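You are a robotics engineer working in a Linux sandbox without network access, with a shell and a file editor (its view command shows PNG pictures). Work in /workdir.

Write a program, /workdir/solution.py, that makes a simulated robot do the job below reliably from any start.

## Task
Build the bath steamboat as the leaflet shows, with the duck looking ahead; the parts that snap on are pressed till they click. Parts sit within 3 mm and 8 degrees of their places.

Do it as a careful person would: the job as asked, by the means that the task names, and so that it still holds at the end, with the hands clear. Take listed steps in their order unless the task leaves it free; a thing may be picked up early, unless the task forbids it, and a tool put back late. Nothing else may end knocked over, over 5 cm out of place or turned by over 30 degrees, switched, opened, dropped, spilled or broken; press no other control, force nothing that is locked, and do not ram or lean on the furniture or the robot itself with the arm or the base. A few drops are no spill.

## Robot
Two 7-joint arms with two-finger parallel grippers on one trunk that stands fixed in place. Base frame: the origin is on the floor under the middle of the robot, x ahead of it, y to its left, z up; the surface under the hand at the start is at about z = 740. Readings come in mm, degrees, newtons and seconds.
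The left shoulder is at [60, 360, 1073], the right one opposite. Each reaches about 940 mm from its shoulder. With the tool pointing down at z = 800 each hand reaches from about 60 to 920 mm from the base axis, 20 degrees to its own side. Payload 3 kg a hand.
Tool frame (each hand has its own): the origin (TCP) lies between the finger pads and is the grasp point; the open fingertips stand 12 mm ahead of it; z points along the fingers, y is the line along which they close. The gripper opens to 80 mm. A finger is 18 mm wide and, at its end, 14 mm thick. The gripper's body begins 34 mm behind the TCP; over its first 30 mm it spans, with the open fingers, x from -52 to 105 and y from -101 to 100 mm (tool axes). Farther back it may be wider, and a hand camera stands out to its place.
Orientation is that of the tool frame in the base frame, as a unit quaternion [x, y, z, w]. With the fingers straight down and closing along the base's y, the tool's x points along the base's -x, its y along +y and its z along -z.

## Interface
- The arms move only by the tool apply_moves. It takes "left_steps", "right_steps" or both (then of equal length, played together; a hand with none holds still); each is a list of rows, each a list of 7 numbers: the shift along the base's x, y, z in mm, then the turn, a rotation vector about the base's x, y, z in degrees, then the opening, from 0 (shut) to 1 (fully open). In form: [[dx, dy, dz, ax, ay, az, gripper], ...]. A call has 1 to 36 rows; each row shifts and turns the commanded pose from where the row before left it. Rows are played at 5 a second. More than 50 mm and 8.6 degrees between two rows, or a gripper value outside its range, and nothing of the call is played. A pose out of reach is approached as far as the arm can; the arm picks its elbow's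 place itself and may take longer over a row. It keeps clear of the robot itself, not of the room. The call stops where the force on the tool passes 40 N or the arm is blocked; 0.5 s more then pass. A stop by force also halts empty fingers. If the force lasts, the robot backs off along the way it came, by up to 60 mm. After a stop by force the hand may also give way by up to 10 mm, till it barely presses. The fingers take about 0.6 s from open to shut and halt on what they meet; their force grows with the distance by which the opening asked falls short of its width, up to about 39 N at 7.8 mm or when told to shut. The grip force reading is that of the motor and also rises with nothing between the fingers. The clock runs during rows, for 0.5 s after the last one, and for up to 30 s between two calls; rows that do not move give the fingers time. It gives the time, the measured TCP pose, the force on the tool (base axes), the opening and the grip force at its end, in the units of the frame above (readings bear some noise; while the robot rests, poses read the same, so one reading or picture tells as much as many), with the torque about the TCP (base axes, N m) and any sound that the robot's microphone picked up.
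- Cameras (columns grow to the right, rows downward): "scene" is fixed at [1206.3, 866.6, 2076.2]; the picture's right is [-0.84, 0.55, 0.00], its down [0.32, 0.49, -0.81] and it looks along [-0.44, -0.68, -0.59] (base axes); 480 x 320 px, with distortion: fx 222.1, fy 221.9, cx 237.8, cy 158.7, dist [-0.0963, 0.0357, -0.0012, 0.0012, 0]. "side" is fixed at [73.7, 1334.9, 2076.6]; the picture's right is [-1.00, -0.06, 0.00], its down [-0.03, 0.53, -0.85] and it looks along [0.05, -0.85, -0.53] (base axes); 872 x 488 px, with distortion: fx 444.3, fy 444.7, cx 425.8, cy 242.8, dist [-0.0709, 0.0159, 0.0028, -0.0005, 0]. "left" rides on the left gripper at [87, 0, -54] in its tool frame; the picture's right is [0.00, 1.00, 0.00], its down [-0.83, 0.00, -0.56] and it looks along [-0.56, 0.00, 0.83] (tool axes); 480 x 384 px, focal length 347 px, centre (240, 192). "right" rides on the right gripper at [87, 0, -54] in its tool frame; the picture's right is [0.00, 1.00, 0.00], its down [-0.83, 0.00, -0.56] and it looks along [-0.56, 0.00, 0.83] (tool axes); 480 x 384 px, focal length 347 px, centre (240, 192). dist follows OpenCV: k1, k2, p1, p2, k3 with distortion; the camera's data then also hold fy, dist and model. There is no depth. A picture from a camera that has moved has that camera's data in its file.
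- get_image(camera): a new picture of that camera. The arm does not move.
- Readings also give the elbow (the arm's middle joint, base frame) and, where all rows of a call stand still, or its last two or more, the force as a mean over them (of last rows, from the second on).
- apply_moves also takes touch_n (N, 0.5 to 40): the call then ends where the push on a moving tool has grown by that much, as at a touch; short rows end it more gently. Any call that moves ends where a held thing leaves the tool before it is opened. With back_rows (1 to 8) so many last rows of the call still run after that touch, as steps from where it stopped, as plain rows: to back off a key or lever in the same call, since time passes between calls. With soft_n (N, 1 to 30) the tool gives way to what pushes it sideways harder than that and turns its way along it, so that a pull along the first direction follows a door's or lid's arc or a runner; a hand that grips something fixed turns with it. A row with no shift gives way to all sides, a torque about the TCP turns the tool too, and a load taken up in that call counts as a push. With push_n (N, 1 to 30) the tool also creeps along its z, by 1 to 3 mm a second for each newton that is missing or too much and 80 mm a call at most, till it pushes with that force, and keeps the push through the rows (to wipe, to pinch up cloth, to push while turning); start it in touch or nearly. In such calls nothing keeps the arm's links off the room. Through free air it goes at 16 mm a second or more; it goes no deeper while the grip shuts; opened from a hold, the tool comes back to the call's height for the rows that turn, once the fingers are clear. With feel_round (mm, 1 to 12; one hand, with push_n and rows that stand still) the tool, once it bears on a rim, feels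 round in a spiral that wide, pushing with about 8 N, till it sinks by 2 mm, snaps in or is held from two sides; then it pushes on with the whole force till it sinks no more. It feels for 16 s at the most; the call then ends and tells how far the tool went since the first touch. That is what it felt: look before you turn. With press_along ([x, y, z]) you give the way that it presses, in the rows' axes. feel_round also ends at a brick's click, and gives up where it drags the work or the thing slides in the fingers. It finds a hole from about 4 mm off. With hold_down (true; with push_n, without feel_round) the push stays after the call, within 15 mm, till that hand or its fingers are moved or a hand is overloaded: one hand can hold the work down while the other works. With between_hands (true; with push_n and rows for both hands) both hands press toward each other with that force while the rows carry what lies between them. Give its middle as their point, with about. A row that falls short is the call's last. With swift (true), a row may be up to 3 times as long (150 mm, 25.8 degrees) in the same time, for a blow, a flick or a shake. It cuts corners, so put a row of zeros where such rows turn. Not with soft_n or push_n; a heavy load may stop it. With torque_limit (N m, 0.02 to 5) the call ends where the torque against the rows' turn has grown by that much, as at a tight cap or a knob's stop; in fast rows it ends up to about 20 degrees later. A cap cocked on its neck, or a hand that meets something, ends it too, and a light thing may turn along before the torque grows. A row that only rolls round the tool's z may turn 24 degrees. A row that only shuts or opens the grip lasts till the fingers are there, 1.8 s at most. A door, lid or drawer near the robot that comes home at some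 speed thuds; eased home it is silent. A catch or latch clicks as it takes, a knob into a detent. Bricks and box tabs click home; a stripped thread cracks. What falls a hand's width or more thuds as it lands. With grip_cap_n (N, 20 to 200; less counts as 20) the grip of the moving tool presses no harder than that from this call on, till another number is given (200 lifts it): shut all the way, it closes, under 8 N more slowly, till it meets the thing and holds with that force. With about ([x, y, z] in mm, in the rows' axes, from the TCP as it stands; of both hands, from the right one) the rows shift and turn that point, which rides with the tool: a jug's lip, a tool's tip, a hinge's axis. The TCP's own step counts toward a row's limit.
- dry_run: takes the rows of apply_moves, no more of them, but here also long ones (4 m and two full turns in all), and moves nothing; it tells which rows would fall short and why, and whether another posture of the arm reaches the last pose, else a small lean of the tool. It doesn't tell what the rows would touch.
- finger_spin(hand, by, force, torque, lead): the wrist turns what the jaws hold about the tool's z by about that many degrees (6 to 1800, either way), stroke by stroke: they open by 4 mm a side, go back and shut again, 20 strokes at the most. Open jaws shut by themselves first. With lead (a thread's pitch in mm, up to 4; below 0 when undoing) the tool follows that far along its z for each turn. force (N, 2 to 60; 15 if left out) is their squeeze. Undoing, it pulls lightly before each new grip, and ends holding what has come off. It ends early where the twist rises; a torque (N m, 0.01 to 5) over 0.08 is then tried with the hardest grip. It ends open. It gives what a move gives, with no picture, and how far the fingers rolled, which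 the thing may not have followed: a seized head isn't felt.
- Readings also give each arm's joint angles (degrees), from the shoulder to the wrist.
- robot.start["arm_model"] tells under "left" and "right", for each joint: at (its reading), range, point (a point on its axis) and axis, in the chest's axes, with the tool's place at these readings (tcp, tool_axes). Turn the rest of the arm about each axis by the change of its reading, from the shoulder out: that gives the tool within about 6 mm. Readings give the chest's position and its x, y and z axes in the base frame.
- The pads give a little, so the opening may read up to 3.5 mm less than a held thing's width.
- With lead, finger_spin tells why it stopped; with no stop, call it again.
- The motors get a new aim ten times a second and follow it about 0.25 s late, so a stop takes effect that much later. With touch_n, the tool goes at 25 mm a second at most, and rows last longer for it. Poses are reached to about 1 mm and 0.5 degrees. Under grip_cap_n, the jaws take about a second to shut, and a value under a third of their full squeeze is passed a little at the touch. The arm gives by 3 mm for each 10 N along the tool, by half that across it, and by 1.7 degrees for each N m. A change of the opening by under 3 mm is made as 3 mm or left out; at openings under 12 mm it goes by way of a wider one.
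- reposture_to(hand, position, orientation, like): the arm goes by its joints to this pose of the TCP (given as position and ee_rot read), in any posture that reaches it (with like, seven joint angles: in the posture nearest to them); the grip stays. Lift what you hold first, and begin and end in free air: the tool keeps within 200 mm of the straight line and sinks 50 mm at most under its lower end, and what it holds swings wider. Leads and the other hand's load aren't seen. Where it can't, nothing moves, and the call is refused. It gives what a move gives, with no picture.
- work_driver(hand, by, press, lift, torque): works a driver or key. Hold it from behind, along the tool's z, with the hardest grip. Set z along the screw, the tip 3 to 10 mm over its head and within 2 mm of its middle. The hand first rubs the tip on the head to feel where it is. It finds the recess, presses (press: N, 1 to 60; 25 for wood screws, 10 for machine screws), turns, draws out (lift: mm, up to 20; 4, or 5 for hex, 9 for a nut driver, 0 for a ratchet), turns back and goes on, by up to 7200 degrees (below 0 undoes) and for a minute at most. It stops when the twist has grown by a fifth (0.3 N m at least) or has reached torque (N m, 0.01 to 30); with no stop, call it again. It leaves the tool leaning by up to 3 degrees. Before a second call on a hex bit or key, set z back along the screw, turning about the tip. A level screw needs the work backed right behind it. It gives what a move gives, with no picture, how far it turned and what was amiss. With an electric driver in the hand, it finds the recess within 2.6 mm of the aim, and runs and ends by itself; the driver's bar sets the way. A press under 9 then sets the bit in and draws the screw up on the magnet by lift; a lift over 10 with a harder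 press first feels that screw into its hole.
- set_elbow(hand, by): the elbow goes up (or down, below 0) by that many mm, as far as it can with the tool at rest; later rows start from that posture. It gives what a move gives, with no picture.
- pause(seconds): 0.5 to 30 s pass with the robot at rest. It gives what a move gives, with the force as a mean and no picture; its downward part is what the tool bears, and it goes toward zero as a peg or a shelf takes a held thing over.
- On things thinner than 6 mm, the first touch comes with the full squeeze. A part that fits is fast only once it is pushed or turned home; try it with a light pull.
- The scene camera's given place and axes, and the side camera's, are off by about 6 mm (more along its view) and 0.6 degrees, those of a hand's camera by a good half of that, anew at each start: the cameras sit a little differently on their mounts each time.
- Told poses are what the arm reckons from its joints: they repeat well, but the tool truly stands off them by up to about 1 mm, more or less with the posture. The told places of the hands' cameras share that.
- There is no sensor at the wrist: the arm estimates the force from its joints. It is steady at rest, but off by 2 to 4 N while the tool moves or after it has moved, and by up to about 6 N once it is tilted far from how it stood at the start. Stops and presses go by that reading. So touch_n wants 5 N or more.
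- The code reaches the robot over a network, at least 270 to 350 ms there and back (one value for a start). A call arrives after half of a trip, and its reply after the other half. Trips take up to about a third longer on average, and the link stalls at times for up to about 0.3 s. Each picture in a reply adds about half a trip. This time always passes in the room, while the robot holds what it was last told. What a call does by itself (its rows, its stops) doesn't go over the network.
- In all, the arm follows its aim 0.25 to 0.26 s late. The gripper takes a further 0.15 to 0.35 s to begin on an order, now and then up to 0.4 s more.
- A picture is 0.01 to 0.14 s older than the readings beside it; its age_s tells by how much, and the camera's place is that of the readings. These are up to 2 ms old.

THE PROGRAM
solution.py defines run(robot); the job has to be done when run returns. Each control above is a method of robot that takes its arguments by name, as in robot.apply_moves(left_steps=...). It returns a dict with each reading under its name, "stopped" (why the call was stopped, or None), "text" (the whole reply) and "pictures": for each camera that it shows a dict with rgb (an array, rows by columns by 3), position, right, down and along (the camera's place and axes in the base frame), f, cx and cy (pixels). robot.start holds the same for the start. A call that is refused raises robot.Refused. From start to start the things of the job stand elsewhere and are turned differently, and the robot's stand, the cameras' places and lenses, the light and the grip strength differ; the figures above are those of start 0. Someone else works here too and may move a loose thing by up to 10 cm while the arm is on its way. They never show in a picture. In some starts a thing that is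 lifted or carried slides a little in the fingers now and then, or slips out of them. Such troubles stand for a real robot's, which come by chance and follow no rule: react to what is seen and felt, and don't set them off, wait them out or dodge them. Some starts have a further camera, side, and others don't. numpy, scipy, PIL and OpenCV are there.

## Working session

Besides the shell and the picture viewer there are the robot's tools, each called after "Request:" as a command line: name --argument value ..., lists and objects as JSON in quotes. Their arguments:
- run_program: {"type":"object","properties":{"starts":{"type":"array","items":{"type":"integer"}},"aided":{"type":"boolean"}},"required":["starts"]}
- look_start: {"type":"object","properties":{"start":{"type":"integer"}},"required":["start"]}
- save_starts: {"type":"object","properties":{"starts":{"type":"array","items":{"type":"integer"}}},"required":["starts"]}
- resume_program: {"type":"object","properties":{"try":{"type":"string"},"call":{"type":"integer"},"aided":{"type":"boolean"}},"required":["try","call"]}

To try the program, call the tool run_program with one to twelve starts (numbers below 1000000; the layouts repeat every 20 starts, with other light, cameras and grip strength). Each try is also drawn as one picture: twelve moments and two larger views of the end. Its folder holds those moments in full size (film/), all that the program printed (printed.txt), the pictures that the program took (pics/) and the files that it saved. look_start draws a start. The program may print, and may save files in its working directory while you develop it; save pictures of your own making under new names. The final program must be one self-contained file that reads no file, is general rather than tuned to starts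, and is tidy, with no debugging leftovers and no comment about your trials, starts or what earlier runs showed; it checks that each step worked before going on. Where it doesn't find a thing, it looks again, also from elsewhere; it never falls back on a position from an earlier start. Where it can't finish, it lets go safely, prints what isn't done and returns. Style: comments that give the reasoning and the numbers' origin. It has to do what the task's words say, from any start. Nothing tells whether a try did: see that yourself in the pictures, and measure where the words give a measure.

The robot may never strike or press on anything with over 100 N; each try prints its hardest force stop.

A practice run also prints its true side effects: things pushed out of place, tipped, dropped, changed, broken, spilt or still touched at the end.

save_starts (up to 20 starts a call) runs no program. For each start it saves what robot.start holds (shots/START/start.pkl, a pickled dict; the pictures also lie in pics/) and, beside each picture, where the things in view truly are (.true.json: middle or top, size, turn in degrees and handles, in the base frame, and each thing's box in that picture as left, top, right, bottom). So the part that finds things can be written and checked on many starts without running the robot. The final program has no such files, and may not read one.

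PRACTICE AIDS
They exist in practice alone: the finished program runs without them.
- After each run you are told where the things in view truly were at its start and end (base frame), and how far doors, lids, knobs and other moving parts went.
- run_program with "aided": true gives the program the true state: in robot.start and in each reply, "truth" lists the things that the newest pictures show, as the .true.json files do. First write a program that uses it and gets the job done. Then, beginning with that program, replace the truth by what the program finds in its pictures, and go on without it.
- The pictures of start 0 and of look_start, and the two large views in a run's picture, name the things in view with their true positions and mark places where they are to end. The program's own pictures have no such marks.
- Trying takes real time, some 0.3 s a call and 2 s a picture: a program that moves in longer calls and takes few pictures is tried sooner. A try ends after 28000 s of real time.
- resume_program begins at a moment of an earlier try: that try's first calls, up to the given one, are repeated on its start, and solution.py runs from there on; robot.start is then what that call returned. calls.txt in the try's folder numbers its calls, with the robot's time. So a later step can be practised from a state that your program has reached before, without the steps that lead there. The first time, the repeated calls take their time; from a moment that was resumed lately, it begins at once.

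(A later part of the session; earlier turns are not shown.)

```bash
cd /workdir && cat src/c_table.py src/d_arm.py
```

```text
# ======================================================================================
# The table and what stands on it
# ======================================================================================

class Grid:
    """A map of the arms' reach on the table; its rows run along x, its columns along y."""
    LOW, HIGH = np.array([340, -820]), np.array([1160, 820])

    def __init__(self, cell):
        self.cell, self.size = cell, tuple((self.HIGH - self.LOW) // cell)

    def index(self, points):
        at = np.clip(np.rint((np.asarray(points)[..., :2] - self.LOW) / self.cell), 0, np.subtract(self.size, 1))
        return at[..., 0].astype(int), at[..., 1].astype(int)

    def points(self, z):
        xy = np.moveaxis(np.indices(self.size), 0, -1) * self.cell + self.LOW
        return np.dstack([xy, np.full(self.size, z)])

    def polygon(self, points):
        """The cells inside the convex hull of these points."""
        outline = cv2.convexHull(np.int32(16 * (points[:, 1::-1] - self.LOW[::-1]) / self.cell))
        return cv2.fillConvexPoly(np.zeros(self.size, np.uint8), outline, 1, shift=4) > 0

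    def disc(self, radius):
        return cv2.getStructuringElement(cv2.MORPH_ELLIPSE, (2 * round(radius / self.cell) + 1,) * 2)

    def grown(self, mask, by):
        return (cv2.dilate if by > 0 else cv2.erode)(np.uint8(mask), self.disc(abs(by))) > 0

    def distance_to(self, mask):
        return self.cell * cv2.distanceTransform(np.uint8(~mask), cv2.DIST_L2, 5)

    def taken_from(self, other):
        """A map from the other grid, in this one."""
        return cv2.resize(other.astype('f'), self.size[::-1], interpolation=cv2.INTER_NEAREST)


COARSE, FINE = Grid(4), Grid(1)


class Table:
    """What stays put: the table top, the two trays, and tall things at the back such as the leaflet."""
    strayed = 0.0                 # how far the trays have been shoved in all

    def __init__(self, views, hull):
        wood, seen, *floors = self._plan_views(views, ['wood', None, *TRAYS])
        self.trays = [self._find_tray(views, rim, colour, wood) for rim, colour in zip(TRAYS.values(), floors)]
        outlines = [apply(T, rim.corners) for rim, T in self.trays]
        trays = COARSE.polygon(outlines[0]) | COARSE.polygon(outlines[1])
        places = COARSE.points(TABLE)
        _, patches, sizes, _ = cv2.connectedComponentsWithStats(np.uint8(COARSE.grown((wood > 0.5) | trays, -8)))
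        top = places[patches == 1 + sizes[1:, cv2.CC_STAT_AREA].argmax()]
        self.top = COARSE.polygon(np.vstack([top, top + 300 * X]))
        # Whatever is big, not wood and runs on out of sight is taken to rise like the leaflet: at 70 degrees.
        strange = self.top & (cv2.medianBlur(np.uint8(wood > 0.5), 9) == 0) & (seen > 0.5)
        strange &= ~COARSE.grown(trays | COARSE.polygon(apply(hull, HULL.corners)), 12)
        strange = COARSE.grown(COARSE.grown(strange, -12), 12)
        _, patches = cv2.connectedComponents(np.uint8(strange))
        beyond = COARSE.grown((seen < 0.5) & (places[..., 0] > np.vstack(outlines)[:, 0].max()), 8)
        self.tall = np.maximum.accumulate(strange & np.isin(patches, patches[beyond]))
        rise = np.cumsum(self.tall, 0) * COARSE.cell * np.tan(np.radians(70))
        rise = cv2.dilate(np.minimum(rise, 280).astype('f'), np.ones((1, 9)))
        before = ~np.maximum.accumulate(COARSE.grown(self.top, 20)) & self.top.any(0)       # the air at the near edge
        self.bare, self.rise = FINE.taken_from(TABLE - 200 * before), FINE.taken_from(rise)
        self._map_trays()
        # How far each place is from the edge of what was seen of the table.
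        self.inland = COARSE.distance_to(~self.top | self.tall | (cv2.medianBlur(np.uint8(seen > 0.5), 5) == 0))

    def _map_trays(self):
        self.ground = self.bare.copy()
        for rim, T in self.trays:
            self.ground[FINE.polygon(apply(T, rim.corners))] = TABLE + TRAY_FLOOR
        self.heights = self.ground + self.rise
        for rim, T in self.trays:
            raise_heights(self.heights, rim, T)

    def follow_trays(self, view, others):
        """The trays are light, so a touch may have shifted one by a few mm."""
        for k, (rim, T) in enumerate(self.trays):
            found, edges = fit(rim, T, [view], near(T, [1, 1, 0.05, 0.02, 0.02, 0.5]), (6, 4, 2.5, 1.5), others)
            log('tray', k, difference(found, T), edges * 100)
            if edges[0] > 0.3:
                self.trays[k] = rim, found
        self._map_trays()

    def recover_tray(self, view, others, spot):
        """A part that is pushed or dragged at this spot may have taken a tray along by some cm."""
        for k, (rim, T) in enumerate(self.trays):
            if (abs(apply(inv(T), spot)) < rim.corners.max(0) + 40)[:2].all():
                stays = fit(rim, T, [view], near(T, [1, 1, 0.05, 0.02, 0.02, 0.5]), (6, 4, 2.5, 1.5), others)[1][0]
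                found, edges = fit(rim, T, [view], near(T, [15, 15, 0.05, 0.02, 0.02, 8]), (40, 30, 20, 12, 6, 4, 2.5, 1.5), others)
                if edges[0] > max(stays + 0.18, 0.42):
                    log('SHOVED', k, difference(found, T), stays * 100, edges * 100)
                    self.trays[k], self.strayed = (rim, found), self.strayed + gap(found, T)[0]
                    self._map_trays()

    @staticmethod
    def _plan_views(views, colours):
        """Maps of these colours (None: of what is seen at all), each place from the view most nearly above it."""
        places = COARSE.points(TABLE + TRAY_FLOOR)
        maps, nearest = np.zeros((len(colours), *COARSE.size), 'f'), np.full(COARSE.size, np.inf)
        for view in views:
            pixels = view.project(places)
            distance = np.linalg.norm(places - view.camera[:3, 3], axis=2)
            better = view.shows(pixels) & (sample(view.paint(view.screens), pixels) == 0) & (distance < nearest)
            nearest[better] = distance[better]
            for plan, colour in zip(maps, colours):
                plan[better] = sample(cv2.blur(view.match[colour], (3, 3)), pixels)[better] if colour else 1
        return maps

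    @staticmethod
    def _find_tray(views, rim, colour, wood):
        """The tray is where its colour lies inside its outline, and wood outside."""
        guesses, across = [], np.moveaxis(np.indices((121, 121)) - 60, 0, -1) * COARSE.cell
        for yaw in range(-45, 45, 2):
            out = (abs(across @ turn(Z, yaw)[:2, :2]) - rim.corners.max(0)[:2]).max(2)
            score = (cv2.filter2D(colour, -1, np.float32(abs(out + 12) < 12), borderType=cv2.BORDER_CONSTANT)
                     + cv2.filter2D(wood, -1, np.float32(abs(out - 12) < 12), borderType=cv2.BORDER_CONSTANT))
            guesses.append((score.max(), yaw, COARSE.points(TABLE).reshape(-1, 3)[score.argmax()]))
        _, yaw, place = max(guesses, key=lambda guess: guess[0])
        T = shift(*place) @ turn(Z, yaw)
        views = sorted(views, key=lambda view: off_centre(view, place))[:3]
        return rim, fit(rim, T, views, near(T, [20, 20, 0.05, 0.02, 0.02, 5]), (10, 6, 3, 2))[0]

    def floor(self, points):
        """The height of the table, or of a tray's floor, under these points."""
        on_tray = [(abs(apply(inv(T), points)[:, :2]) < rim.corners.max(0)[:2] - 6).all(1) for rim, T in self.trays]
        return TABLE + TRAY_FLOOR * np.any(on_tray, axis=0)

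    def holds(self, point):
        """Whether a part can lie here."""
        return self.top[COARSE.index(point)] and not self.tall[COARSE.index(point)]


def raise_heights(heights, shape, T):
    """Enters the upper side of a shape into a map of heights."""
    planes = shape.planes @ inv(T)
    for solid, faces in zip(shape.solids, np.split(planes, shape.plane_start[1:])):
        corners = apply(T, solid)
        (i0, i1), (j0, j1) = FINE.index([corners.min(0) - 1, corners.max(0) + 1])
        xy = np.moveaxis(np.mgrid[i0:i1 + 1, j0:j1 + 1], 0, -1) + FINE.LOW
        roofs = faces[faces[:, 2] > 0.05]
        top = np.minimum((-(xy @ roofs[:, :2].T + roofs[:, 3]) / roofs[:, 2]).min(2), corners[:, 2].max())
        sides = ConvexHull(corners[:, :2]).equations
        inside = (xy @ sides[:, :2].T + sides[:, 2]).max(2) < 0.3
        patch = heights[i0:i1 + 1, j0:j1 + 1]
        patch[inside] = np.maximum(patch, np.maximum(top, corners[:, 2].min()))[inside]
# ======================================================================================
# The arms: kinematics and moves
# ======================================================================================

DOWN = pose(axes=np.diag([-1.0, 1.0, -1.0]))       # fingers down, camera toward the robot
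WIDEST = 80.0                                      # the gripper's full opening


class Trouble(Exception):
    """A step has not worked out; whoever catches this looks again and tries anew."""


class Chain:
    """An arm's joints, from the model that the robot gives."""

    def __init__(self, model, chest):
        self.at = np.array(model['at'])
        self.low, self.high = np.array(model['range']).T
        self.axes, self.points = unit(model['axis']), apply(chest, model['point'])
        self.tool = chest @ pose(model['tcp'], Rotation.from_matrix(np.array(model['tool_axes']).T).as_matrix())
        self.cross = np.array([np.cross(np.eye(3), axis) for axis in self.axes])
        self.shoulder = self.points[0]

    def forward(self, joints):
        """For rows of joint angles: the tool's poses, and each joint's axis and a point on it."""
        angle = np.radians(joints - self.at)[..., None, None]
        turns = np.eye(3) + np.sin(angle) * self.cross + (1 - np.cos(angle)) * (self.cross @ self.cross)
        R, p = np.eye(3), np.zeros(3)
        axes, points = np.zeros((2, len(joints), 7, 3))
        for j in range(7):
            axes[:, j], points[:, j] = R @ self.axes[j], R @ self.points[j] + p
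            R = R @ turns[:, j]
            p = points[:, j] - R @ self.points[j]
        T = np.tile(np.eye(4), (len(joints), 1, 1))
        T[:, :3, :3], T[:, :3, 3] = R @ self.tool[:3, :3], R @ self.tool[:3, 3] + p
        return T, axes, points

    def solve(self, goals, rounds=25):
        """Joint angles with the elbow up for each of the goals, and the miss (mm) that is left.

        Damped least squares. The last joint turns freely here; room() tells if it is in range."""
        joints = np.tile([0.0, 30, 0, 100, 0, 50, 0], (len(goals), 1))
        joints[:, 0] = self.axes[0, 2] * heading((goals[:, :3, 3] - self.shoulder).T)
        T, axes, _ = self.forward(joints)
        joints[:, 6] = np.degrees(np.arctan2((np.cross(T[:, :3, 1], goals[:, :3, 1]) * axes[:, 6]).sum(1),
                                             (T[:, :3, 1] * goals[:, :3, 1]).sum(1)))
        lever = 200                                  # mm that a radian of the tool's turn counts for
        for _ in range(rounds):
            T, axes, points = self.forward(joints)
            twist = np.radians(rotvec(goals[:, :3, :3] @ T[:, :3, :3].transpose(0, 2, 1)))
            miss = np.c_[goals[:, :3, 3] - T[:, :3, 3], lever * twist]
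            size = np.linalg.norm(miss, axis=1)
            if size.max() < 0.1:
                break
            J = np.concatenate([np.cross(axes, T[:, None, :3, 3] - points), lever * axes], axis=2)
            damping = (20 + 0.1 * size ** 2)[:, None, None] * np.eye(6)
            step = np.degrees(J @ np.linalg.solve(J.transpose(0, 2, 1) @ J + damping, miss[..., None]))[..., 0]
            joints += step / np.maximum(1, abs(step).max(1, keepdims=True) / 25)
            joints[:, :6] = np.clip(joints[:, :6], self.low[:6], self.high[:6])
        middle = (self.low[6] + self.high[6]) / 2
        joints[:, 6] = (joints[:, 6] - middle + 180) % 360 - 180 + middle
        return joints, size

    def room(self, joints):
        """Degrees that the tightest joint has left to its limit."""
        return np.minimum(joints - self.low, self.high - joints).min(-1)


class Link:
    """The robot, with its latest readings and a count of the sounds that it has heard."""

    def __init__(self, robot):
        self.robot, self.reading, self.heard = robot, robot.start, collections.Counter()

    def call(self, control, **arguments):
        try:
            reply = getattr(self.robot, control)(**arguments)
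        except self.robot.Refused as refusal:
            raise Trouble(f'refused: {refusal}') from None
        self.reading = {**self.reading, **reply}
        self.heard.update(str(reply.get('heard') or '').replace(',', ' ').split())
        return reply


class Arm:
    """One arm with its gripper and camera."""

    def __init__(self, link, side):
        self.link, self.side = link, side
        chest = pose(link.reading['chest position'], np.transpose(link.reading['chest axes']))
        self.chain = Chain(link.reading['arm_model'][side], chest)
        self.opening = WIDEST
        self.part = self.grip = None                 # what the hand holds, and how
        self.mount = np.eye(4)                       # the camera's true pose in its told frame
        self.level = np.eye(4)                       # the shift by which this arm sees the table at TABLE
        self.wood = None                             # the table's colour to this camera
        # The tool's told place and the camera's disagree by about a millimetre. All that is
        # seen is in the camera's terms, so the tool's readings are brought into these.
        self.offsets = []

    def read(self, name):
        return np.array(self.link.reading[f'{self.side}_{name}'], float)

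    @property
    def offset(self):
        return np.median(self.offsets[-5:] or [np.zeros(3)], axis=0) + self.level[:3, 3]

    @property
    def tool(self):
        return pose(self.read('position') + self.offset, Rotation.from_quat(self.read('ee_rot')).as_matrix())

    @property
    def has_lost_part(self):
        """The thinnest hold is 3 mm, and reads 2.7."""
        return bool(self.part) and self.read('grip_width') < 1.5

    def look(self):
        view = View(self.link.call('get_image', camera=self.side)['pictures'][self.side], self, self.read('grip_width'))
        self.offsets.append((view.told @ inv(CAMERA))[:3, 3] - self.read('position'))
        return view

    def play(self, way, rest=0, **options):
        """Goes through the poses, one a row, and stands for `rest` rows. Gives why it stopped, if so."""
        way = [self.tool, *way]
        steps = [difference(b, a) for a, b in zip(way, way[1:])] + [np.zeros(6)] * rest
        rows = [[*map(float, step), self.opening / WIDEST] for step in steps]
        for first in range(0, len(rows), 36):
            stopped = self.link.call('apply_moves', **{self.side + '_steps': rows[first:first + 36]}, **options)['stopped']
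            if self.has_lost_part:
                raise Trouble(f'the {self.part.name} has slipped out of the fingers')
            if stopped:
                return stopped
        return None

    @staticmethod
    def must(stopped):
        if stopped:
            raise Trouble(stopped)

    def go(self, goal, step=30, **options):
        """In a straight line, by `step` mm a row."""
        return self.play(line(self.tool, goal, step), **options)

    def settle(self, goal, within=0.6):
        """Closes in on a goal nearby. The joints stick by about 0.5 mm, so this is tried thrice at most."""
        for _ in range(3):
            distance, angle = gap(self.tool, goal)
            if distance < within and angle < within:
                return
            self.must(self.go(goal, step=15, rest=1))
        if max(gap(self.tool, goal)) > 2.5:
            raise Trouble('the arm falls short of its goal')

    def bear_down(self, force, lowest):
        """Pushes down on what the hand touches till the force is force(), or the tool is at its lowest; then eases off.

        The aim goes on by 2 mm a call, which adds about 4 N. A sudden push would spring other joints of the boat."""
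        top, aimed_by = self.tool[2, 3], 0
        while self.read('wrist_force')[2] < force() and self.tool[2, 3] > lowest and aimed_by < top - self.tool[2, 3] + 26:
            aimed_by += 2
            if self.play([shift(z=-2) @ self.tool], rest=1):
                return                               # after a stop the aim is where the tool is
        if aimed_by:
            self.go(shift(z=max(aimed_by - (top - self.tool[2, 3]) - 1, 0)) @ self.tool, step=4)

    def set_opening(self, width):
        self.opening = float(np.clip(width, 0, WIDEST))
        return self.play([], rest=1)

    def raise_elbow(self):
        """Left to itself, the elbow sags sideways move by move till the shoulder runs into its limits."""
        elbow_axis = self.chain.forward(self.read('joint angles')[None])[1][0, 3]
        if abs(angle_between(elbow_axis, Z) - 90) > 22:
            self.link.call('set_elbow', hand=self.side, by=200)

    def reposture(self, goal, joints):
        self.link.call('reposture_to', hand=self.side, position=(goal[:3, 3] - self.offset).tolist(),
                       orientation=Rotation.from_matrix(goal[:3, :3]).as_quat().tolist(), like=joints.tolist())

    def way_to(self, goal, joints):
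        """A straight way to the goal, on which the hand turns as it would if the joints went
        straight to theirs. The shortest turn could wind the wrist into its limit."""
        start, now = self.tool, self.read('joint angles')
        part = np.linspace(0, 1, 2 + int(max(gap(start, goal)[0] / 15, abs(joints - now).max() / 4)))
        way = self.chain.forward(now + part[:, None] * (joints - now))[0]
        early, late = difference(start, way[0]), difference(goal, way[-1])
        way = np.array([nudge(T, (1 - t) * early + t * late) for T, t in zip(way, part)])
        way[:, :3, 3] = start[:3, 3] + part[:, None] * (goal[:3, 3] - start[:3, 3])
        return way


def line(start, goal, step):
    """Poses from start (left out) to goal, `step` mm or 8 degrees apart at most (a row may turn 8.6)."""
    distance, angle = gap(start, goal)
    count = int(max(distance / step, angle / 8)) + 1
    return [nudge(start, difference(goal, start) * (k + 1) / count) for k in range(count)]


def paced(way, step=40):
    """Thins out a close-set way (its start is left out) to rows of `step` mm or 8 degrees."""
    way = [way[0]] + [T for a, b in zip(way, way[1:]) for T in line(a, b, step / 8)]
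    rows, last = [], way[0]
    for T, following in zip(way[1:], way[2:]):
        distance, angle = gap(last, following)
        if distance > step or angle > 8.3:
            rows.append(last := T)
    return rows + [way[-1]]
```

```bash
cd /workdir && cat src/e_plan.py
```

```text
# ======================================================================================
# Planning: which arm takes a part how, and where it puts it. Choices are ranked by costs
# that stand for risk: 0 is comfortable, 3 is about as risky as one more regrasp.
# ======================================================================================

REGRASP = 3.0
BACK = 62.0                   # from this far back along the tool's z, the camera has the grasp point in mid-picture
HAND_GAP = 5.0                # between an open finger and a part that is handed over

# Where on the pad (x, z) the part is met. Near the floor only the pad's lowest corner gets down to it.
ON_PAD = np.array([(0, z) for z in (-4, 0, 3, 5.5, 7.5, 9, 10)] + [
    (side * x, z) for side in BOTH for x, z in ((3, 2), (3, 5.5), (3, 8), (5, 5.5), (5, 7.5), (5, 9), (6.5, 7), (6.5, 9.5))])

# A grip: the tool's pose in the part's frame and the width between the pads, the same two before the
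# fingers close, a cost, and the number of the aim, which grips share if they differ only in the place on the pad.
GRIP = [('pose', 'd', (4, 4)), ('width', 'd'), ('start', 'd', (4, 4)), ('span', 'd'), ('cost', 'd'), ('aim', 'i')]
# kind 'home' or 'table': the goal is the part's pose. Kind 'hand': the goal is the other hand's grip.
Leg = collections.namedtuple('Leg', 'cost arm grip kind goal', defaults=[None] * 4)
Stroke = collections.namedtuple('Stroke', 'cost opening start end drags')


def as_grips(*grips):
    """An array that holds copies of these grips."""
    return np.rec.array([tuple(grip) for grip in grips], dtype=GRIP)


def excess(value, unit_of_cost):
    return (np.maximum(value, 0) / unit_of_cost) ** 2


def closing_lines(hold, up):
    """The lines along which the fingers can close on a hold, as (line, twist).

    One line is made level for the way the part lies now, since near the floor a slant would keep one finger
    too high. Where there is no room for it, the hand may come twisted and turn the part as it closes."""
    if hold.across is None:
        lines = [turn(Z, angle)[:3, 0] for angle in range(0, 180, 15)]
        level = unit(np.cross(up, Z)) if abs(up[2]) < 0.9 else None
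    else:
        lines = [hold.across]
        level = unit(hold.across - up * (up @ hold.across)) if abs(up @ hold.across) < 0.4 else None
    most = -1 if level is None else min(hold.twist, 40 if hold.width < 20 else 13)
    twists = [twist for twist in (0, -6, 6, -13, 13, -25, 25, -40, 40) if abs(twist) <= most]
    return [(side * across, twist) for side in BOTH for across, twist in
            [*zip(lines, itertools.repeat(0)), *zip(itertools.repeat(level), twists)]]


def grips_for(part, up):
    """All grips on a part that lies with this side up (in its own frame)."""
    pitches = np.array([turn(Y, pitch) for pitch in np.arange(0, 360, 7.5)])
    margin = np.minimum(9 - abs(ON_PAD[:, 0]), 12 - ON_PAD[:, 1])
    grips, count = [], itertools.count()
    for hold in HOLDS[part]:
        backs = np.array([shift(-x, 0, -z - hold.lead) for x, z in ON_PAD])
        for across, twist in closing_lines(hold, up):
            side = unit(np.cross(across, X if abs(across[2]) > 0.5 else -Z))
            twisted = shift(*hold.point) @ turn(up, twist) @ inv(shift(*hold.point))
            skew = np.radians(abs(twist) + (0 if hold.across is None else angle_between(abs(across), hold.across)))
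            widest = hold.width / np.cos(skew) + 21 * np.tan(skew) + 1.6
            for aim in pose(hold.point, np.c_[side, across, np.cross(side, across)]) @ pitches:
                if twist and aim[:3, 2] @ up > -0.6:
                    continue
                x, y, z = (apply(inv(twisted @ aim), part.skin(2.5)) - backs[:, None, :3, 3]).transpose(2, 0, 1)
                spans = 2 * (abs(y) * ((abs(y) < widest / 2 + 35) & (z < 13) & (abs(x) < 10.5))).max(1)
                at_palm = ((z < -43) | (z < -31) & (abs(x) < 23)).any(1)
                cost, number = hold.cost + bool(twist) + excess(np.degrees(skew), 22) + excess(8 - margin, 4), next(count)
                grips += [(aim @ backs[k], hold.width, twisted @ aim @ backs[k], max(spans[k] - 0.8, hold.width), cost[k], number)
                          for k in np.flatnonzero((spans < widest) & ~at_palm)]
    return np.rec.array(grips, dtype=GRIP)


class Room:
    """What stands on the table, as maps of heights with ever wider margins round the things."""
    MARGINS = (1.5, 3, 6, 12)
    GAPS = {2: 1.2, 4: 0.3, 7: 0}                   # between an open finger and the part, with their costs

    def __init__(self, table, things):
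        self.table, heights = table, table.heights.copy()
        for shape, T in things:
            raise_heights(heights, shape, T)
        self.heights, standing = heights, np.where(heights > table.ground, heights, 0)
        self.free = COARSE.distance_to(COARSE.taken_from(cv2.dilate(standing, FINE.disc(2))) > 0)
        self.maps = np.array([np.maximum(table.ground + 0.3, cv2.dilate(standing, FINE.disc(margin)) + min(margin, 3) * 0.7)
                              for margin in self.MARGINS], 'f')
        self.wide = cv2.dilate(COARSE.taken_from(self.maps[-1]), COARSE.disc(40))

    def headroom(self, tools, cloud, maps, openings=None):
        """For each map and each of the tool's poses: how far the cloud's lowest point is above the map."""
        result = np.zeros((len(maps), len(tools)))
        for first in range(0, len(tools), 500):
            some = slice(first, first + 500)
            points = np.repeat(cloud[None].astype('f'), len(tools[some]), axis=0)
            if openings is not None:
                points[..., 1] += np.where(cloud[:, 1] < 0, -0.5, 0.5) * openings[some, None]
            points = points @ tools[some, :3, :3].transpose(0, 2, 1).astype('f') + tools[some, None, :3, 3].astype('f')
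            at = np.ravel_multi_index(FINE.index(points), FINE.size)
            result[:, some] = [(points[..., 2] - heights.take(at)).min(1) for heights in maps]
        return result

    def clearance(self, tools, load=np.zeros((0, 3))):
        """How far the hand and its load are above all that stands within 50 mm of them."""
        points = np.vstack([HAND_CLOUD, load]) @ tools[:, :3, :3].transpose(0, 2, 1) + tools[:, None, :3, 3]
        return (points[..., 2] - np.maximum(self.wide[COARSE.index(points)], TABLE)).min(1)

    def finger_costs(self, tools, widths):
        """The cost of having the fingers round a part at these poses, and the best opening to come and go with."""
        costs, worst = [], np.zeros(len(tools))
        for gap_, cost in self.GAPS.items():
            ok = np.isfinite(worst) & (widths + 2 * gap_ <= WIDEST)
            tight = self.headroom(tools[ok], FINGER_CLOUD, self.maps, widths[ok] + 2 * gap_) < 0
            worst[~ok] = np.inf
            worst[ok] = np.maximum(worst[ok], np.select(tight, [np.inf, 2, 0.5, 0.1]))
            costs.append(worst + cost)
        return np.min(costs, axis=0), widths + 2 * np.array(list(self.GAPS))[np.argmin(costs, axis=0)]

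    def palm_costs(self, tools):
        """The cost of having the rest of the hand at these poses and on the way there."""
        tight = [self.headroom(tools @ shift(z=-back), PALM.skin(10), self.maps[2:]) < 3 for back in (0, BACK / 2)]
        return np.select(np.any(tight, axis=0), [np.inf, 0.7])

    def arm_costs(self, arm, tools):
        """The cost of reaching these poses: the arm is soft when nearly straight (elbow at 27 degrees)."""
        costs = np.full(len(tools), np.inf)
        near_enough = np.linalg.norm(tools[:, :3, 3] - 200 * tools[:, :3, 2] - arm.chain.shoulder, axis=1) < 830
        if near_enough.any():
            joints, miss = arm.chain.solve(tools[near_enough])
            wrist = arm.chain.forward(joints)[2][:, 4]
            spare = np.array([arm.chain.room(joints), joints[:, 3] - 27, wrist[:, 2] - self.wide[COARSE.index(wrist)]])
            cost = excess(np.subtract([[25], [45], [110]], spare), np.array([[10], [20], [20]])).sum(0)
            possible = (miss < 1) & (spare > [[6], [9], [75]]).all(0)
            costs[near_enough] = np.where(possible, cost + excess(25 - joints[:, 5], 20), np.inf)
        return costs

    def costs(self, arms, places, grips):
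        """The cost of holding a part, for each arm, each place of the part and each grip."""
        costs = np.full((len(arms), len(places), len(grips)), np.inf)
        # The fingers close along a fairly level line and point more or less down.
        upward = np.einsum('pi,gij->jpg', places[:, 2, :3], grips.pose[:, :3, :3])
        place, grip = np.nonzero((abs(upward[1]) < 0.35) & (upward[2] < -0.08))
        tools = places[place] @ grips.pose[grip]
        _, some, same = np.unique(np.c_[place, grips.aim[grip]], axis=0, return_index=True, return_inverse=True)
        reach = np.array([self.arm_costs(arm, tools[some])[same.ravel()] for arm in arms])
        cost = np.where(np.isfinite(reach).any(0), excess(angle_between(tools[:, :3, 2], -Z), 45), np.inf)
        ok = np.isfinite(cost)
        cost[ok] += self.finger_costs(tools[ok], grips.width[grip[ok]])[0]
        ok = np.isfinite(cost)
        cost[ok] += self.palm_costs(tools[ok])
        costs[:, place, grip] = reach + cost
        return costs

    def spots(self, shoulder, count=4):
        """Places on the table or a tray with much room round them, within easy reach."""
        places = COARSE.points(0)
        places[..., 2] = COARSE.taken_from(self.table.ground)
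        score = (excess(100 - self.free, 25) + excess(100 - self.table.inland, 20)
                 + excess(np.linalg.norm((places - shoulder)[..., :2], axis=2) - 600, 70))
        score[(self.free < 30) | (self.table.inland < 45)] = np.inf
        found = []
        while len(found) < count and np.isfinite(score.min()):
            found.append(places.reshape(-1, 3)[score.argmin()])
            score[np.linalg.norm(places - found[-1], axis=2) < 80] = np.inf
        return found


FINGER_CLOUD = np.vstack([(Shape(finger_solids(0)[:3]).skin(4) + 0.01 * Y) * [1, side, 1] for side in BOTH])
HAND_CLOUD = np.vstack([PALM.skin(20), fingers(WIDEST).corners, fingers(0).corners])


def thinned(costs, grips, most, each=3):
    """The numbers of the cheapest grips, no more than `each` for one aim."""
    taken, order = collections.Counter(), []
    for k in np.argsort(costs)[:np.isfinite(costs).sum()]:
        taken[grips.aim[k]] += 1
        if taken[grips.aim[k]] <= each:
            order.append(k)
    return np.array(order[:most], int)


def laid(part, rest, spot, yaw):
    """The pose of a part that is 1 mm short of lying on this spot."""
    T = turn(Z, yaw) @ rest @ shift(*-part.middle)
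    return shift(*spot) @ shift(z=1 - apply(T, part.corners)[:, 2].min()) @ T


@functools.lru_cache(None)
def swept_fingers(width):
    """The room that the fingers need to open from a grip and draw back."""
    inner = np.array([[1, 0, 1]])
    return Shape([(colour, np.vstack([points, points * inner + np.sign(points * Y) * width / 2]))
                  for colour, points in finger_solids(width + 2 * HAND_GAP)], spacing=100)


def clash_costs(givers, takers):
    """For each pair of grips on one part: the cost of having both hands there at once."""
    costs = np.full((len(takers), len(givers)), np.inf)
    palm = PALM.skin(14)[PALM.skin(14)[:, 2] > -140]
    for k, giver in enumerate(givers):
        for j, place in enumerate(inv(giver.pose) @ takers.pose):
            if place[2, 2] < 0.2:                     # the hands come from well apart
                own, tips = swept_fingers(giver.width), apply(place, swept_fingers(takers.width[j]).skin(4))
                fine = own.depths(tips).min()
                if fine > 2:
                    body = apply(place, palm)
                    rough = min(PALM.depths(np.vstack([tips, body])).min(), own.depths(body).min())
                    costs[j, k] = excess(6 - fine, 3) + excess(20 - rough, 9) if rough > 7 else np.inf
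    return costs


class Planner:
    """Finds the legs by which a part gets to one of the goals, which have the given costs."""

    def __init__(self, room, arms, part, T, goals, goal_costs=0.0):
        self.room, self.arms, self.part, self.start = room, arms, part, T
        self.goals, self.goal_costs = np.array(goals), np.reshape(goal_costs, (-1, 1))
        self.grips = grips_for(part, T[2, :3])
        self.plain = self.grips[(self.grips.pose == self.grips.start).all((1, 2))]
        # A part is put down as it lies now or on another side, but only the boxy ones stay put on any side.
        rests = part.rests[part is MAST:part.usual] if part.usual > 1 else part.rests
        self.rests = [pose(axes=T[:3, :3]) if T[2, :3] @ part.twin_near(rest, T)[2, :3] > 0.8 else rest for rest in rests]

    def turning_costs(self):
        """For each grip: the cost if the closing fingers turn the part against a rim or a neighbour, which it then shoves."""
        turns, which = np.unique((self.grips.start @ np.linalg.inv(self.grips.pose)).round(3) + 0.0, axis=0, return_inverse=True)
        above = self.room.headroom(self.start @ np.array([np.eye(4), *turns]), self.part.skin(3), [self.room.heights])[0]
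        swing = self.part.radius * np.radians(np.linalg.norm(rotvec(turns), axis=1))
        return (excess(swing, 5) * (above[1:] < max(min(above[0], 0), -2) - 1.5))[which.ravel()]

    def first_leg(self, failed=()):
        """The best way to go on from where the part lies. `failed` lists legs that did not work."""
        coming = self.grips.copy()
        coming.pose, coming.width = coming.start, coming.span
        costs = self.room.costs(self.arms, self.start[None], coming)[:, 0] + self.grips.cost + self.turning_costs()
        for leg in failed:
            alike = (self.grips.start[:, :3, :3] * leg.grip.start[:3, :3]).sum((1, 2)) > 2.9
            costs[self.arms.index(leg.arm), alike] += REGRASP / 2
        self.taking = costs.min()
        # Besides the grips that are best to take, those are tried that also leave the fingers room at the goal.
        ranks = costs.min(0)
        ok = np.isfinite(ranks)
        ranks[ok] += self.room.finger_costs(self.goals[0] @ self.grips.pose[ok], self.grips.width[ok])[0]
        some = np.union1d(thinned(costs.min(0), self.grips, 250), thinned(ranks, self.grips, 100, each=1))
        return self.best(self.grips[some], costs[:, some])

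    def held_leg(self, arm, planned):
        """The best way to go on for an arm that holds the part. The margins allow for a grip a little off its plan."""
        distance, angle = gap(arm.grip.pose, planned.pose)
        grips = as_grips(arm.grip, planned) if distance < 1.6 and angle < 3 else as_grips(arm.grip)
        return self.best(grips, np.array([[0 if a is arm else np.inf] * len(grips) for a in self.arms]))

    def aside(self, arm):
        """A pose in which the arm can be rid of its part: lying properly if it can, else as it hangs under the hand."""
        spots = self.room.spots(arm.chain.shoulder)
        for rests, drops in ((self.rests, [0, 3]), ([DOWN @ inv(arm.grip.pose)], [0, 4, 10, 20, 40])):
            for drop in drops:
                places = np.array([laid(self.part, rest, spot + drop * Z, yaw)
                                   for rest in rests for spot in spots for yaw in range(0, 360, 30)]).reshape(-1, 4, 4)
                costs = self.room.costs([arm], places, as_grips(arm.grip)).ravel()
                if np.isfinite(costs).any():
                    return places[costs.argmin()]
        raise Trouble(f'there is no room to lay the {self.part.name} down')

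    def best(self, grips, so_far):
        ways = [(0, 'home', self.homing), (REGRASP, 'hand', self.handing)]
        ways += [(REGRASP * (1.3 if k < self.part.usual else 3), 'table', functools.partial(self.laying, rest))
                 for k, rest in enumerate(self.rests)]
        leg = Leg(np.inf)
        for toll, kind, way in ways:
            # What is left to do after a regrasp costs about 1 at the least.
            some = so_far.min(0) + toll + bool(toll) * (REGRASP if kind == 'table' and leg.kind == 'hand' else 1) < leg.cost
            if some.any():
                goals, costs = way(grips[some])
                costs = costs + so_far[:, None, some] + toll
                if costs.min(initial=np.inf) < leg.cost:
                    arm, goal, grip = np.unravel_index(costs.argmin(), costs.shape)
                    leg = Leg(costs.min(), self.arms[arm], grips[some][grip], kind, goals[goal])
        return leg

    # Each of the three ways gives its goals, and the costs to the end for each arm, goal and grip.

    def homing(self, grips):
        # A leaning hand swerves when it presses, since the arm is softer along the tool than across it.
        lean = angle_between(np.einsum('pij,gj->pgi', self.goals[:, :3, :3], grips.pose[:, :3, 2]), -Z)
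        presses = self.part in STEPS and STEPS[self.part].snaps
        costs = self.room.costs(self.arms, shift(z=0 if presses else 1.2) @ self.goals, grips)        # it may drop the last bit
        return self.goals, costs + self.goal_costs + excess(lean, 12 if presses else 25)

    def takers(self):
        """Good grips for the last leg, and their costs for each arm."""
        grips = self.plain[angle_between(self.plain.pose[:, :3, 2] @ self.goals[0, :3, :3].T, -Z) < 10]
        costs = self.homing(grips)[1].min(1) + grips.cost if len(self.goals) < ROUND else np.tile(grips.cost, (2, 1))
        some = thinned(costs.min(0) + angle_between(grips.pose[:, :3, 2], -Z) / 20, grips, 100, each=2)
        return grips[some], costs[:, some]

    def handing(self, grips):
        takers, costs = self.takers
        return takers, clash_costs(grips, takers) + costs[::-1, :, None]

    def places(self, rest):
        """Poses in which the part can be put down with this side up, and the costs from there on."""
        shoulder = min((arm.chain.shoulder for arm in self.arms), key=lambda at: np.linalg.norm(at - self.start[:3, 3]))
        # The spot where it lies is left out, so that a plan that does not come true is not made over and over.
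        spots = [spot for spot in self.room.spots(shoulder) if np.linalg.norm((spot - self.start[:3, 3])[:2]) > 40]
        places = np.array([laid(self.part, rest, spot, yaw) for spot in spots for yaw in range(0, 360, 30)]).reshape(-1, 4, 4)
        lying = shift(z=-1) @ places
        sample_ = self.room.costs(self.arms, lying[:12:4], self.plain).min((0, 1), initial=np.inf)
        grips = self.plain[thinned(sample_ + self.plain.cost, self.plain, 80)]
        onward = self.homing(grips)[1].min(1)
        if onward.min(initial=np.inf) > REGRASP:
            onward = np.minimum(onward, REGRASP + self.handing(grips)[1].min(1, initial=np.inf))
        costs = self.room.costs(self.arms, lying, grips) + (onward + grips.cost)[:, None]
        return places, costs.min((0, 2), initial=np.inf)

    def laying(self, rest, grips):
        places, onward = self.places(rest)
        return places, self.room.costs(self.arms, places, grips) + onward[:, None]

    def meeting(self, giver, giving, taking):
        """Where and how to hold the part out to the other hand: both hands lean apart like a V,
        low over a clear piece of table, so that a part that slips has not far to fall."""
        taker = self.arms[self.arms[0] is giver]
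        up, apart = unit(-giving[:3, 2] - taking[:3, 2]), unit(taking[:3, 2] - giving[:3, 2])
        apart *= np.sign(giver.chain.shoulder[1])
        level = inv(pose((giving[:3, 3] + taking[:3, 3]) / 2, np.c_[np.cross(apart, up), apart, up]))
        turns = np.array([turn(Z, yaw) @ turn(Y, lean) @ turn(X, bias) @ level
                          for yaw in (-40, -20, 0, 20, 40) for lean in (0, -25) for bias in (-15, 0, 15)])
        spots = np.array(list(itertools.product(range(600, 800, 60), range(-240, 241, 60), TABLE + np.array([80, 120, 170]))))
        at = COARSE.index(spots)
        safety = excess(120 - self.room.table.inland[at], 25) + excess(50 - self.room.free[at], 50) + (spots[:, 2] - TABLE) / 80
        poses = np.array([shift(*spot) @ turns for spot in spots]).reshape(-1, 4, 4)
        costs = np.repeat(safety, len(turns))
        for arm, grip in ((giver, giving), (taker, taking)):
            for back in (0, BACK + 40):
                ok = np.isfinite(costs)
                tools = poses[ok] @ grip @ shift(z=-back)
                costs[ok] += self.room.arm_costs(arm, tools) / 2
                low = self.room.headroom(tools, HAND_CLOUD, self.room.maps[3:])[0]
                costs[ok] += np.where(low > 15, excess(35 - low, 25), np.inf)
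        if np.isinf(costs.min()):
            raise Trouble('there is no room to hand the part over')
        return poses[costs.argmin()]


def free_runs(tools, openings, ways, points, grow):
    """How far each tool goes along its way till a fingertip, grown by so much, meets each of the points."""
    local = np.float32((points - tools[:, None, :3, 3]) @ tools[:, :3, :3])
    rates = np.float32(ways[:, None] @ tools[:, :3, :3] + 1e-9)
    runs = np.full(local.shape[:2], np.inf)
    for side in BOTH:
        crossings = (local - np.float32(openings[:, None, None] / 2 * side * Y)) / rates
        faces = np.array([[-8.8 - grow, -grow * side, -50], [8.8 + grow, (14.5 + grow) * side, 12 + grow]], 'f')
        crossings = crossings - faces[:, None, None] / rates
        enter, leave = crossings.min(0).max(2), crossings.max(0).min(2)
        runs = np.where(enter < leave, np.minimum(runs, enter), runs)
    return runs


class Strokes:
    """Strokes of the fingertips that take a part to where it has more room and is in easier reach.

    They push it from behind or, since that needs less reach, drag it along by pressing on its top."""
    dice = np.random.default_rng(0)

    def __init__(self, room, arms, part, T):
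        self.room, self.skin = room, apply(T, part.skin(max(3, part.radius / 8)))
        self.middle = self.skin.mean(0)
        self.arm = min(arms, key=lambda arm: np.linalg.norm(self.middle - arm.chain.shoulder))
        self.tops = np.zeros(FINE.size, 'f')
        raise_heights(self.tops, part, T)
        # A part that is dragged on a tray may take the tray along, which must not stray by 50 mm.
        self.longest_drag = 30 - room.table.strayed if (room.table.ground[FINE.index(self.skin)] > TABLE).any() else 45
        self.ridges = self.skin[self.skin[:, 2] > cv2.dilate(self.tops, FINE.disc(3))[FINE.index(self.skin)] - 0.7]
        # The hand's turns, with odds by how easily the arm gets to the part's near end in them.
        near_end = self.skin[np.linalg.norm(self.skin - self.arm.chain.shoulder, axis=1).argmin()] + 8 * Z
        self.turns = np.array([shift(*near_end) @ turn(Z, yaw) @ turn(Y, pitch) @ turn(X, roll) @ DOWN
                               for yaw in range(0, 360, 10) for pitch in range(-48, 49, 8) for roll in (-10, 0, 10)])
        self.odds = 1 / (1 + room.arm_costs(self.arm, self.turns))

    def best(self):
        """The best of many strokes that are drawn at random, or None."""
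        found = []
        for _ in range(24 * self.odds.any()):
            if len(found) < 200:
                found += self.drawn(1000, drags=False) + (self.drawn(250, drags=True) if self.longest_drag > 15 else [])
        log('strokes', len(found), sum(stroke.drags for stroke in found))
        return min(found, key=lambda stroke: stroke.cost, default=None)

    def drawn(self, count, drags):
        """Those of so many random strokes that can be made and are of use."""
        room, skin, dice = self.room, self.skin, self.dice
        tools, openings = dice.choice(self.turns, count, p=self.odds / self.odds.sum()), dice.choice([4, 4, 40, WIDEST], count)
        ways, far = unit(dice.normal(size=(count, 3)) * (X + Y)), dice.uniform(15, self.longest_drag if drags else 90, count)
        # The middle of one fingertip's lowest edge is put on the part.
        touch = dice.choice(self.ridges, count) if drags else dice.choice(skin, count) + dice.normal(size=(count, 3)) * (5, 5, 0)
        tips = np.c_[-8.8 * np.sign(tools[:, 2, 0].round(3)), dice.choice(BOTH, count) * (openings / 2 + 7), np.full(count, 12)]
        tools[:, :3, 3] = touch - np.einsum('kij,kj->ki', tools[:, :3, :3], tips)

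        def moved(by):
            result = tools.copy()
            result[:, :3, 3] += np.clip(by, -200, 200)[:, None] * ways
            return result

        def headroom(*runs):
            return np.min([room.headroom(moved(run), FINGER_CLOUD, room.maps[1:2], openings)[0] for run in runs], axis=0)
        if drags:
            first = np.zeros(count)
            good = (headroom(*np.linspace(0, far, 4)) > 1) & (room.headroom(tools, FINGER_CLOUD, [self.tops], openings)[0] > -1)
        else:
            # A push begins just behind the part, and keeps as low as it can all the way.
            tools[:, 2, 3] -= headroom(0 * far) + 5
            tools = moved(free_runs(tools, openings, ways, skin, 2 if np.ptp(skin[:, 2]) < 25 else 12).min(1) - 2)
            tools[:, 2, 3] -= headroom(*np.linspace(0, far + 25, 9)) - 0.7
            runs = free_runs(tools, openings, ways, skin, -1.5)
            first, sideways = runs.min(1), np.cross(Z, ways)
            good = (first > 2) & (first < 20)
            # A push on both sides of the part's middle acts in line with it.
            aside = np.ma.array(sideways @ (skin - self.middle).T, mask=~(runs < first[:, None] + 1.5))
            touch = skin[runs.argmin(1)]
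            touch += sideways * (np.ma.clip(np.zeros(count), aside.min(1), aside.max(1)).filled(0) - (sideways * (touch - self.middle)).sum(1))[:, None]
        gains = np.zeros(count)
        gains[good] = np.min([self.gains(touch[good] + off * np.cross(Z, ways[good]), ways[good] * far[good, None], drags)
                              for off in (-2.5, 2.5)], axis=0)
        good = gains > 0.2
        ends = tools[good], moved(first + far)[good]
        costs = ((excess(angle_between(tools[:, :3, 2], -Z), 70) + first / 20 + far / 100 - gains * (0.4 if drags else 1))[good]
                 + np.max([room.palm_costs(end) + room.arm_costs(self.arm, end) / 4 for end in ends], axis=0))
        return [Stroke(*stroke, drags) for stroke in zip(costs, openings[good], *ends) if np.isfinite(stroke[0])]

    def gains(self, touches, shifts, drags):
        """What is gained if these points of the part are taken along by so much.

        The part slides and turns as if its friction acted 18 mm from its middle (points are complex numbers
        here). It slips off a pushing finger once it has turned by 45 degrees."""
        skin, lever, step = (np.atleast_2d(points) @ [1, 1j, 0] for points in (self.skin - self.middle, touches - self.middle, shifts / 12))
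        middle, angle, blocked = np.full(len(step), self.middle @ [1, 1j, 0]), np.zeros(len(step)), []
        for k in range(13):
            points = middle[:, None] + np.exp(1j * angle)[:, None] * skin
            points = np.dstack([points.real, points.imag])
            blocked.append((self.room.heights[FINE.index(points)] > self.skin[:, 2] + 2.5).mean(1))
            if k == 0:
                before = self.trouble(points)
            arm, step = lever * np.exp(1j * angle), step * (drags | (abs(angle) < np.pi / 4))
            turned = (step * arm.conj()).imag / (18 ** 2 + abs(arm) ** 2)
            middle, angle = middle + step - 1j * turned * arm, angle + turned
        return np.where(np.max(blocked, axis=0) > blocked[0] + 0.04, 0, before - self.trouble(points))

    def trouble(self, points):
        at, reach = COARSE.index(points), np.linalg.norm(points.mean(1) - self.arm.chain.shoulder[:2], axis=1)
        return (excess(25 - self.room.free[at], 8).mean(1) + excess(100 - self.room.table.inland[at].min(1), 35)
                + excess(reach - 740, 50))


def berths(room, arms, places):
    """Places for the hull with their costs, the best first; and the cost of the place where it is.

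    Each seat should be in easy reach of the arm that is nearer to its part. The boat grows 170 mm
    tall, so it should keep a hand's half width from the parts that go on late."""
    hull = places[HULL]
    poses = np.array([hull] + [shift(x, y, TABLE) @ turn(Z, yaw) for yaw in range(0, 360, 15)
                               for x in range(540, 800, 20) for y in range(-240, 241, 20)])
    outline = COARSE.index(HULL.skin(15) @ poses[:, :3, :3].transpose(0, 2, 1) + poses[:, None, :3, 3])
    free, inland = room.free[outline].min(1), room.table.inland[outline].min(1)
    costs = excess(35 - free, 12) + excess(70 - inland, 20)
    for part in filter(places.__contains__, STEPS):
        lies = apply(places[part], part.middle)
        shoulder = min((arm.chain.shoulder for arm in arms), key=lambda at: np.linalg.norm(at - lies))
        seats = (poses @ part.seat)[:, :2, 3]
        costs += excess(np.linalg.norm(seats - shoulder[:2], axis=1) - 660, 120)
        along, beside = np.einsum('pi,pij->jp', lies[:2] - poses[:, :2, 3], poses[:, :2, :2])
        costs += excess(110 - np.hypot(np.maximum(abs(along) - 110, 0), np.maximum(abs(beside) - 40, 0)), 40)
    stay, costs = costs[0], np.where((free > 12) & (inland > 30), costs, np.inf)
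    best = np.argsort(costs)[:40]
    return poses[best], costs[best], stay
```

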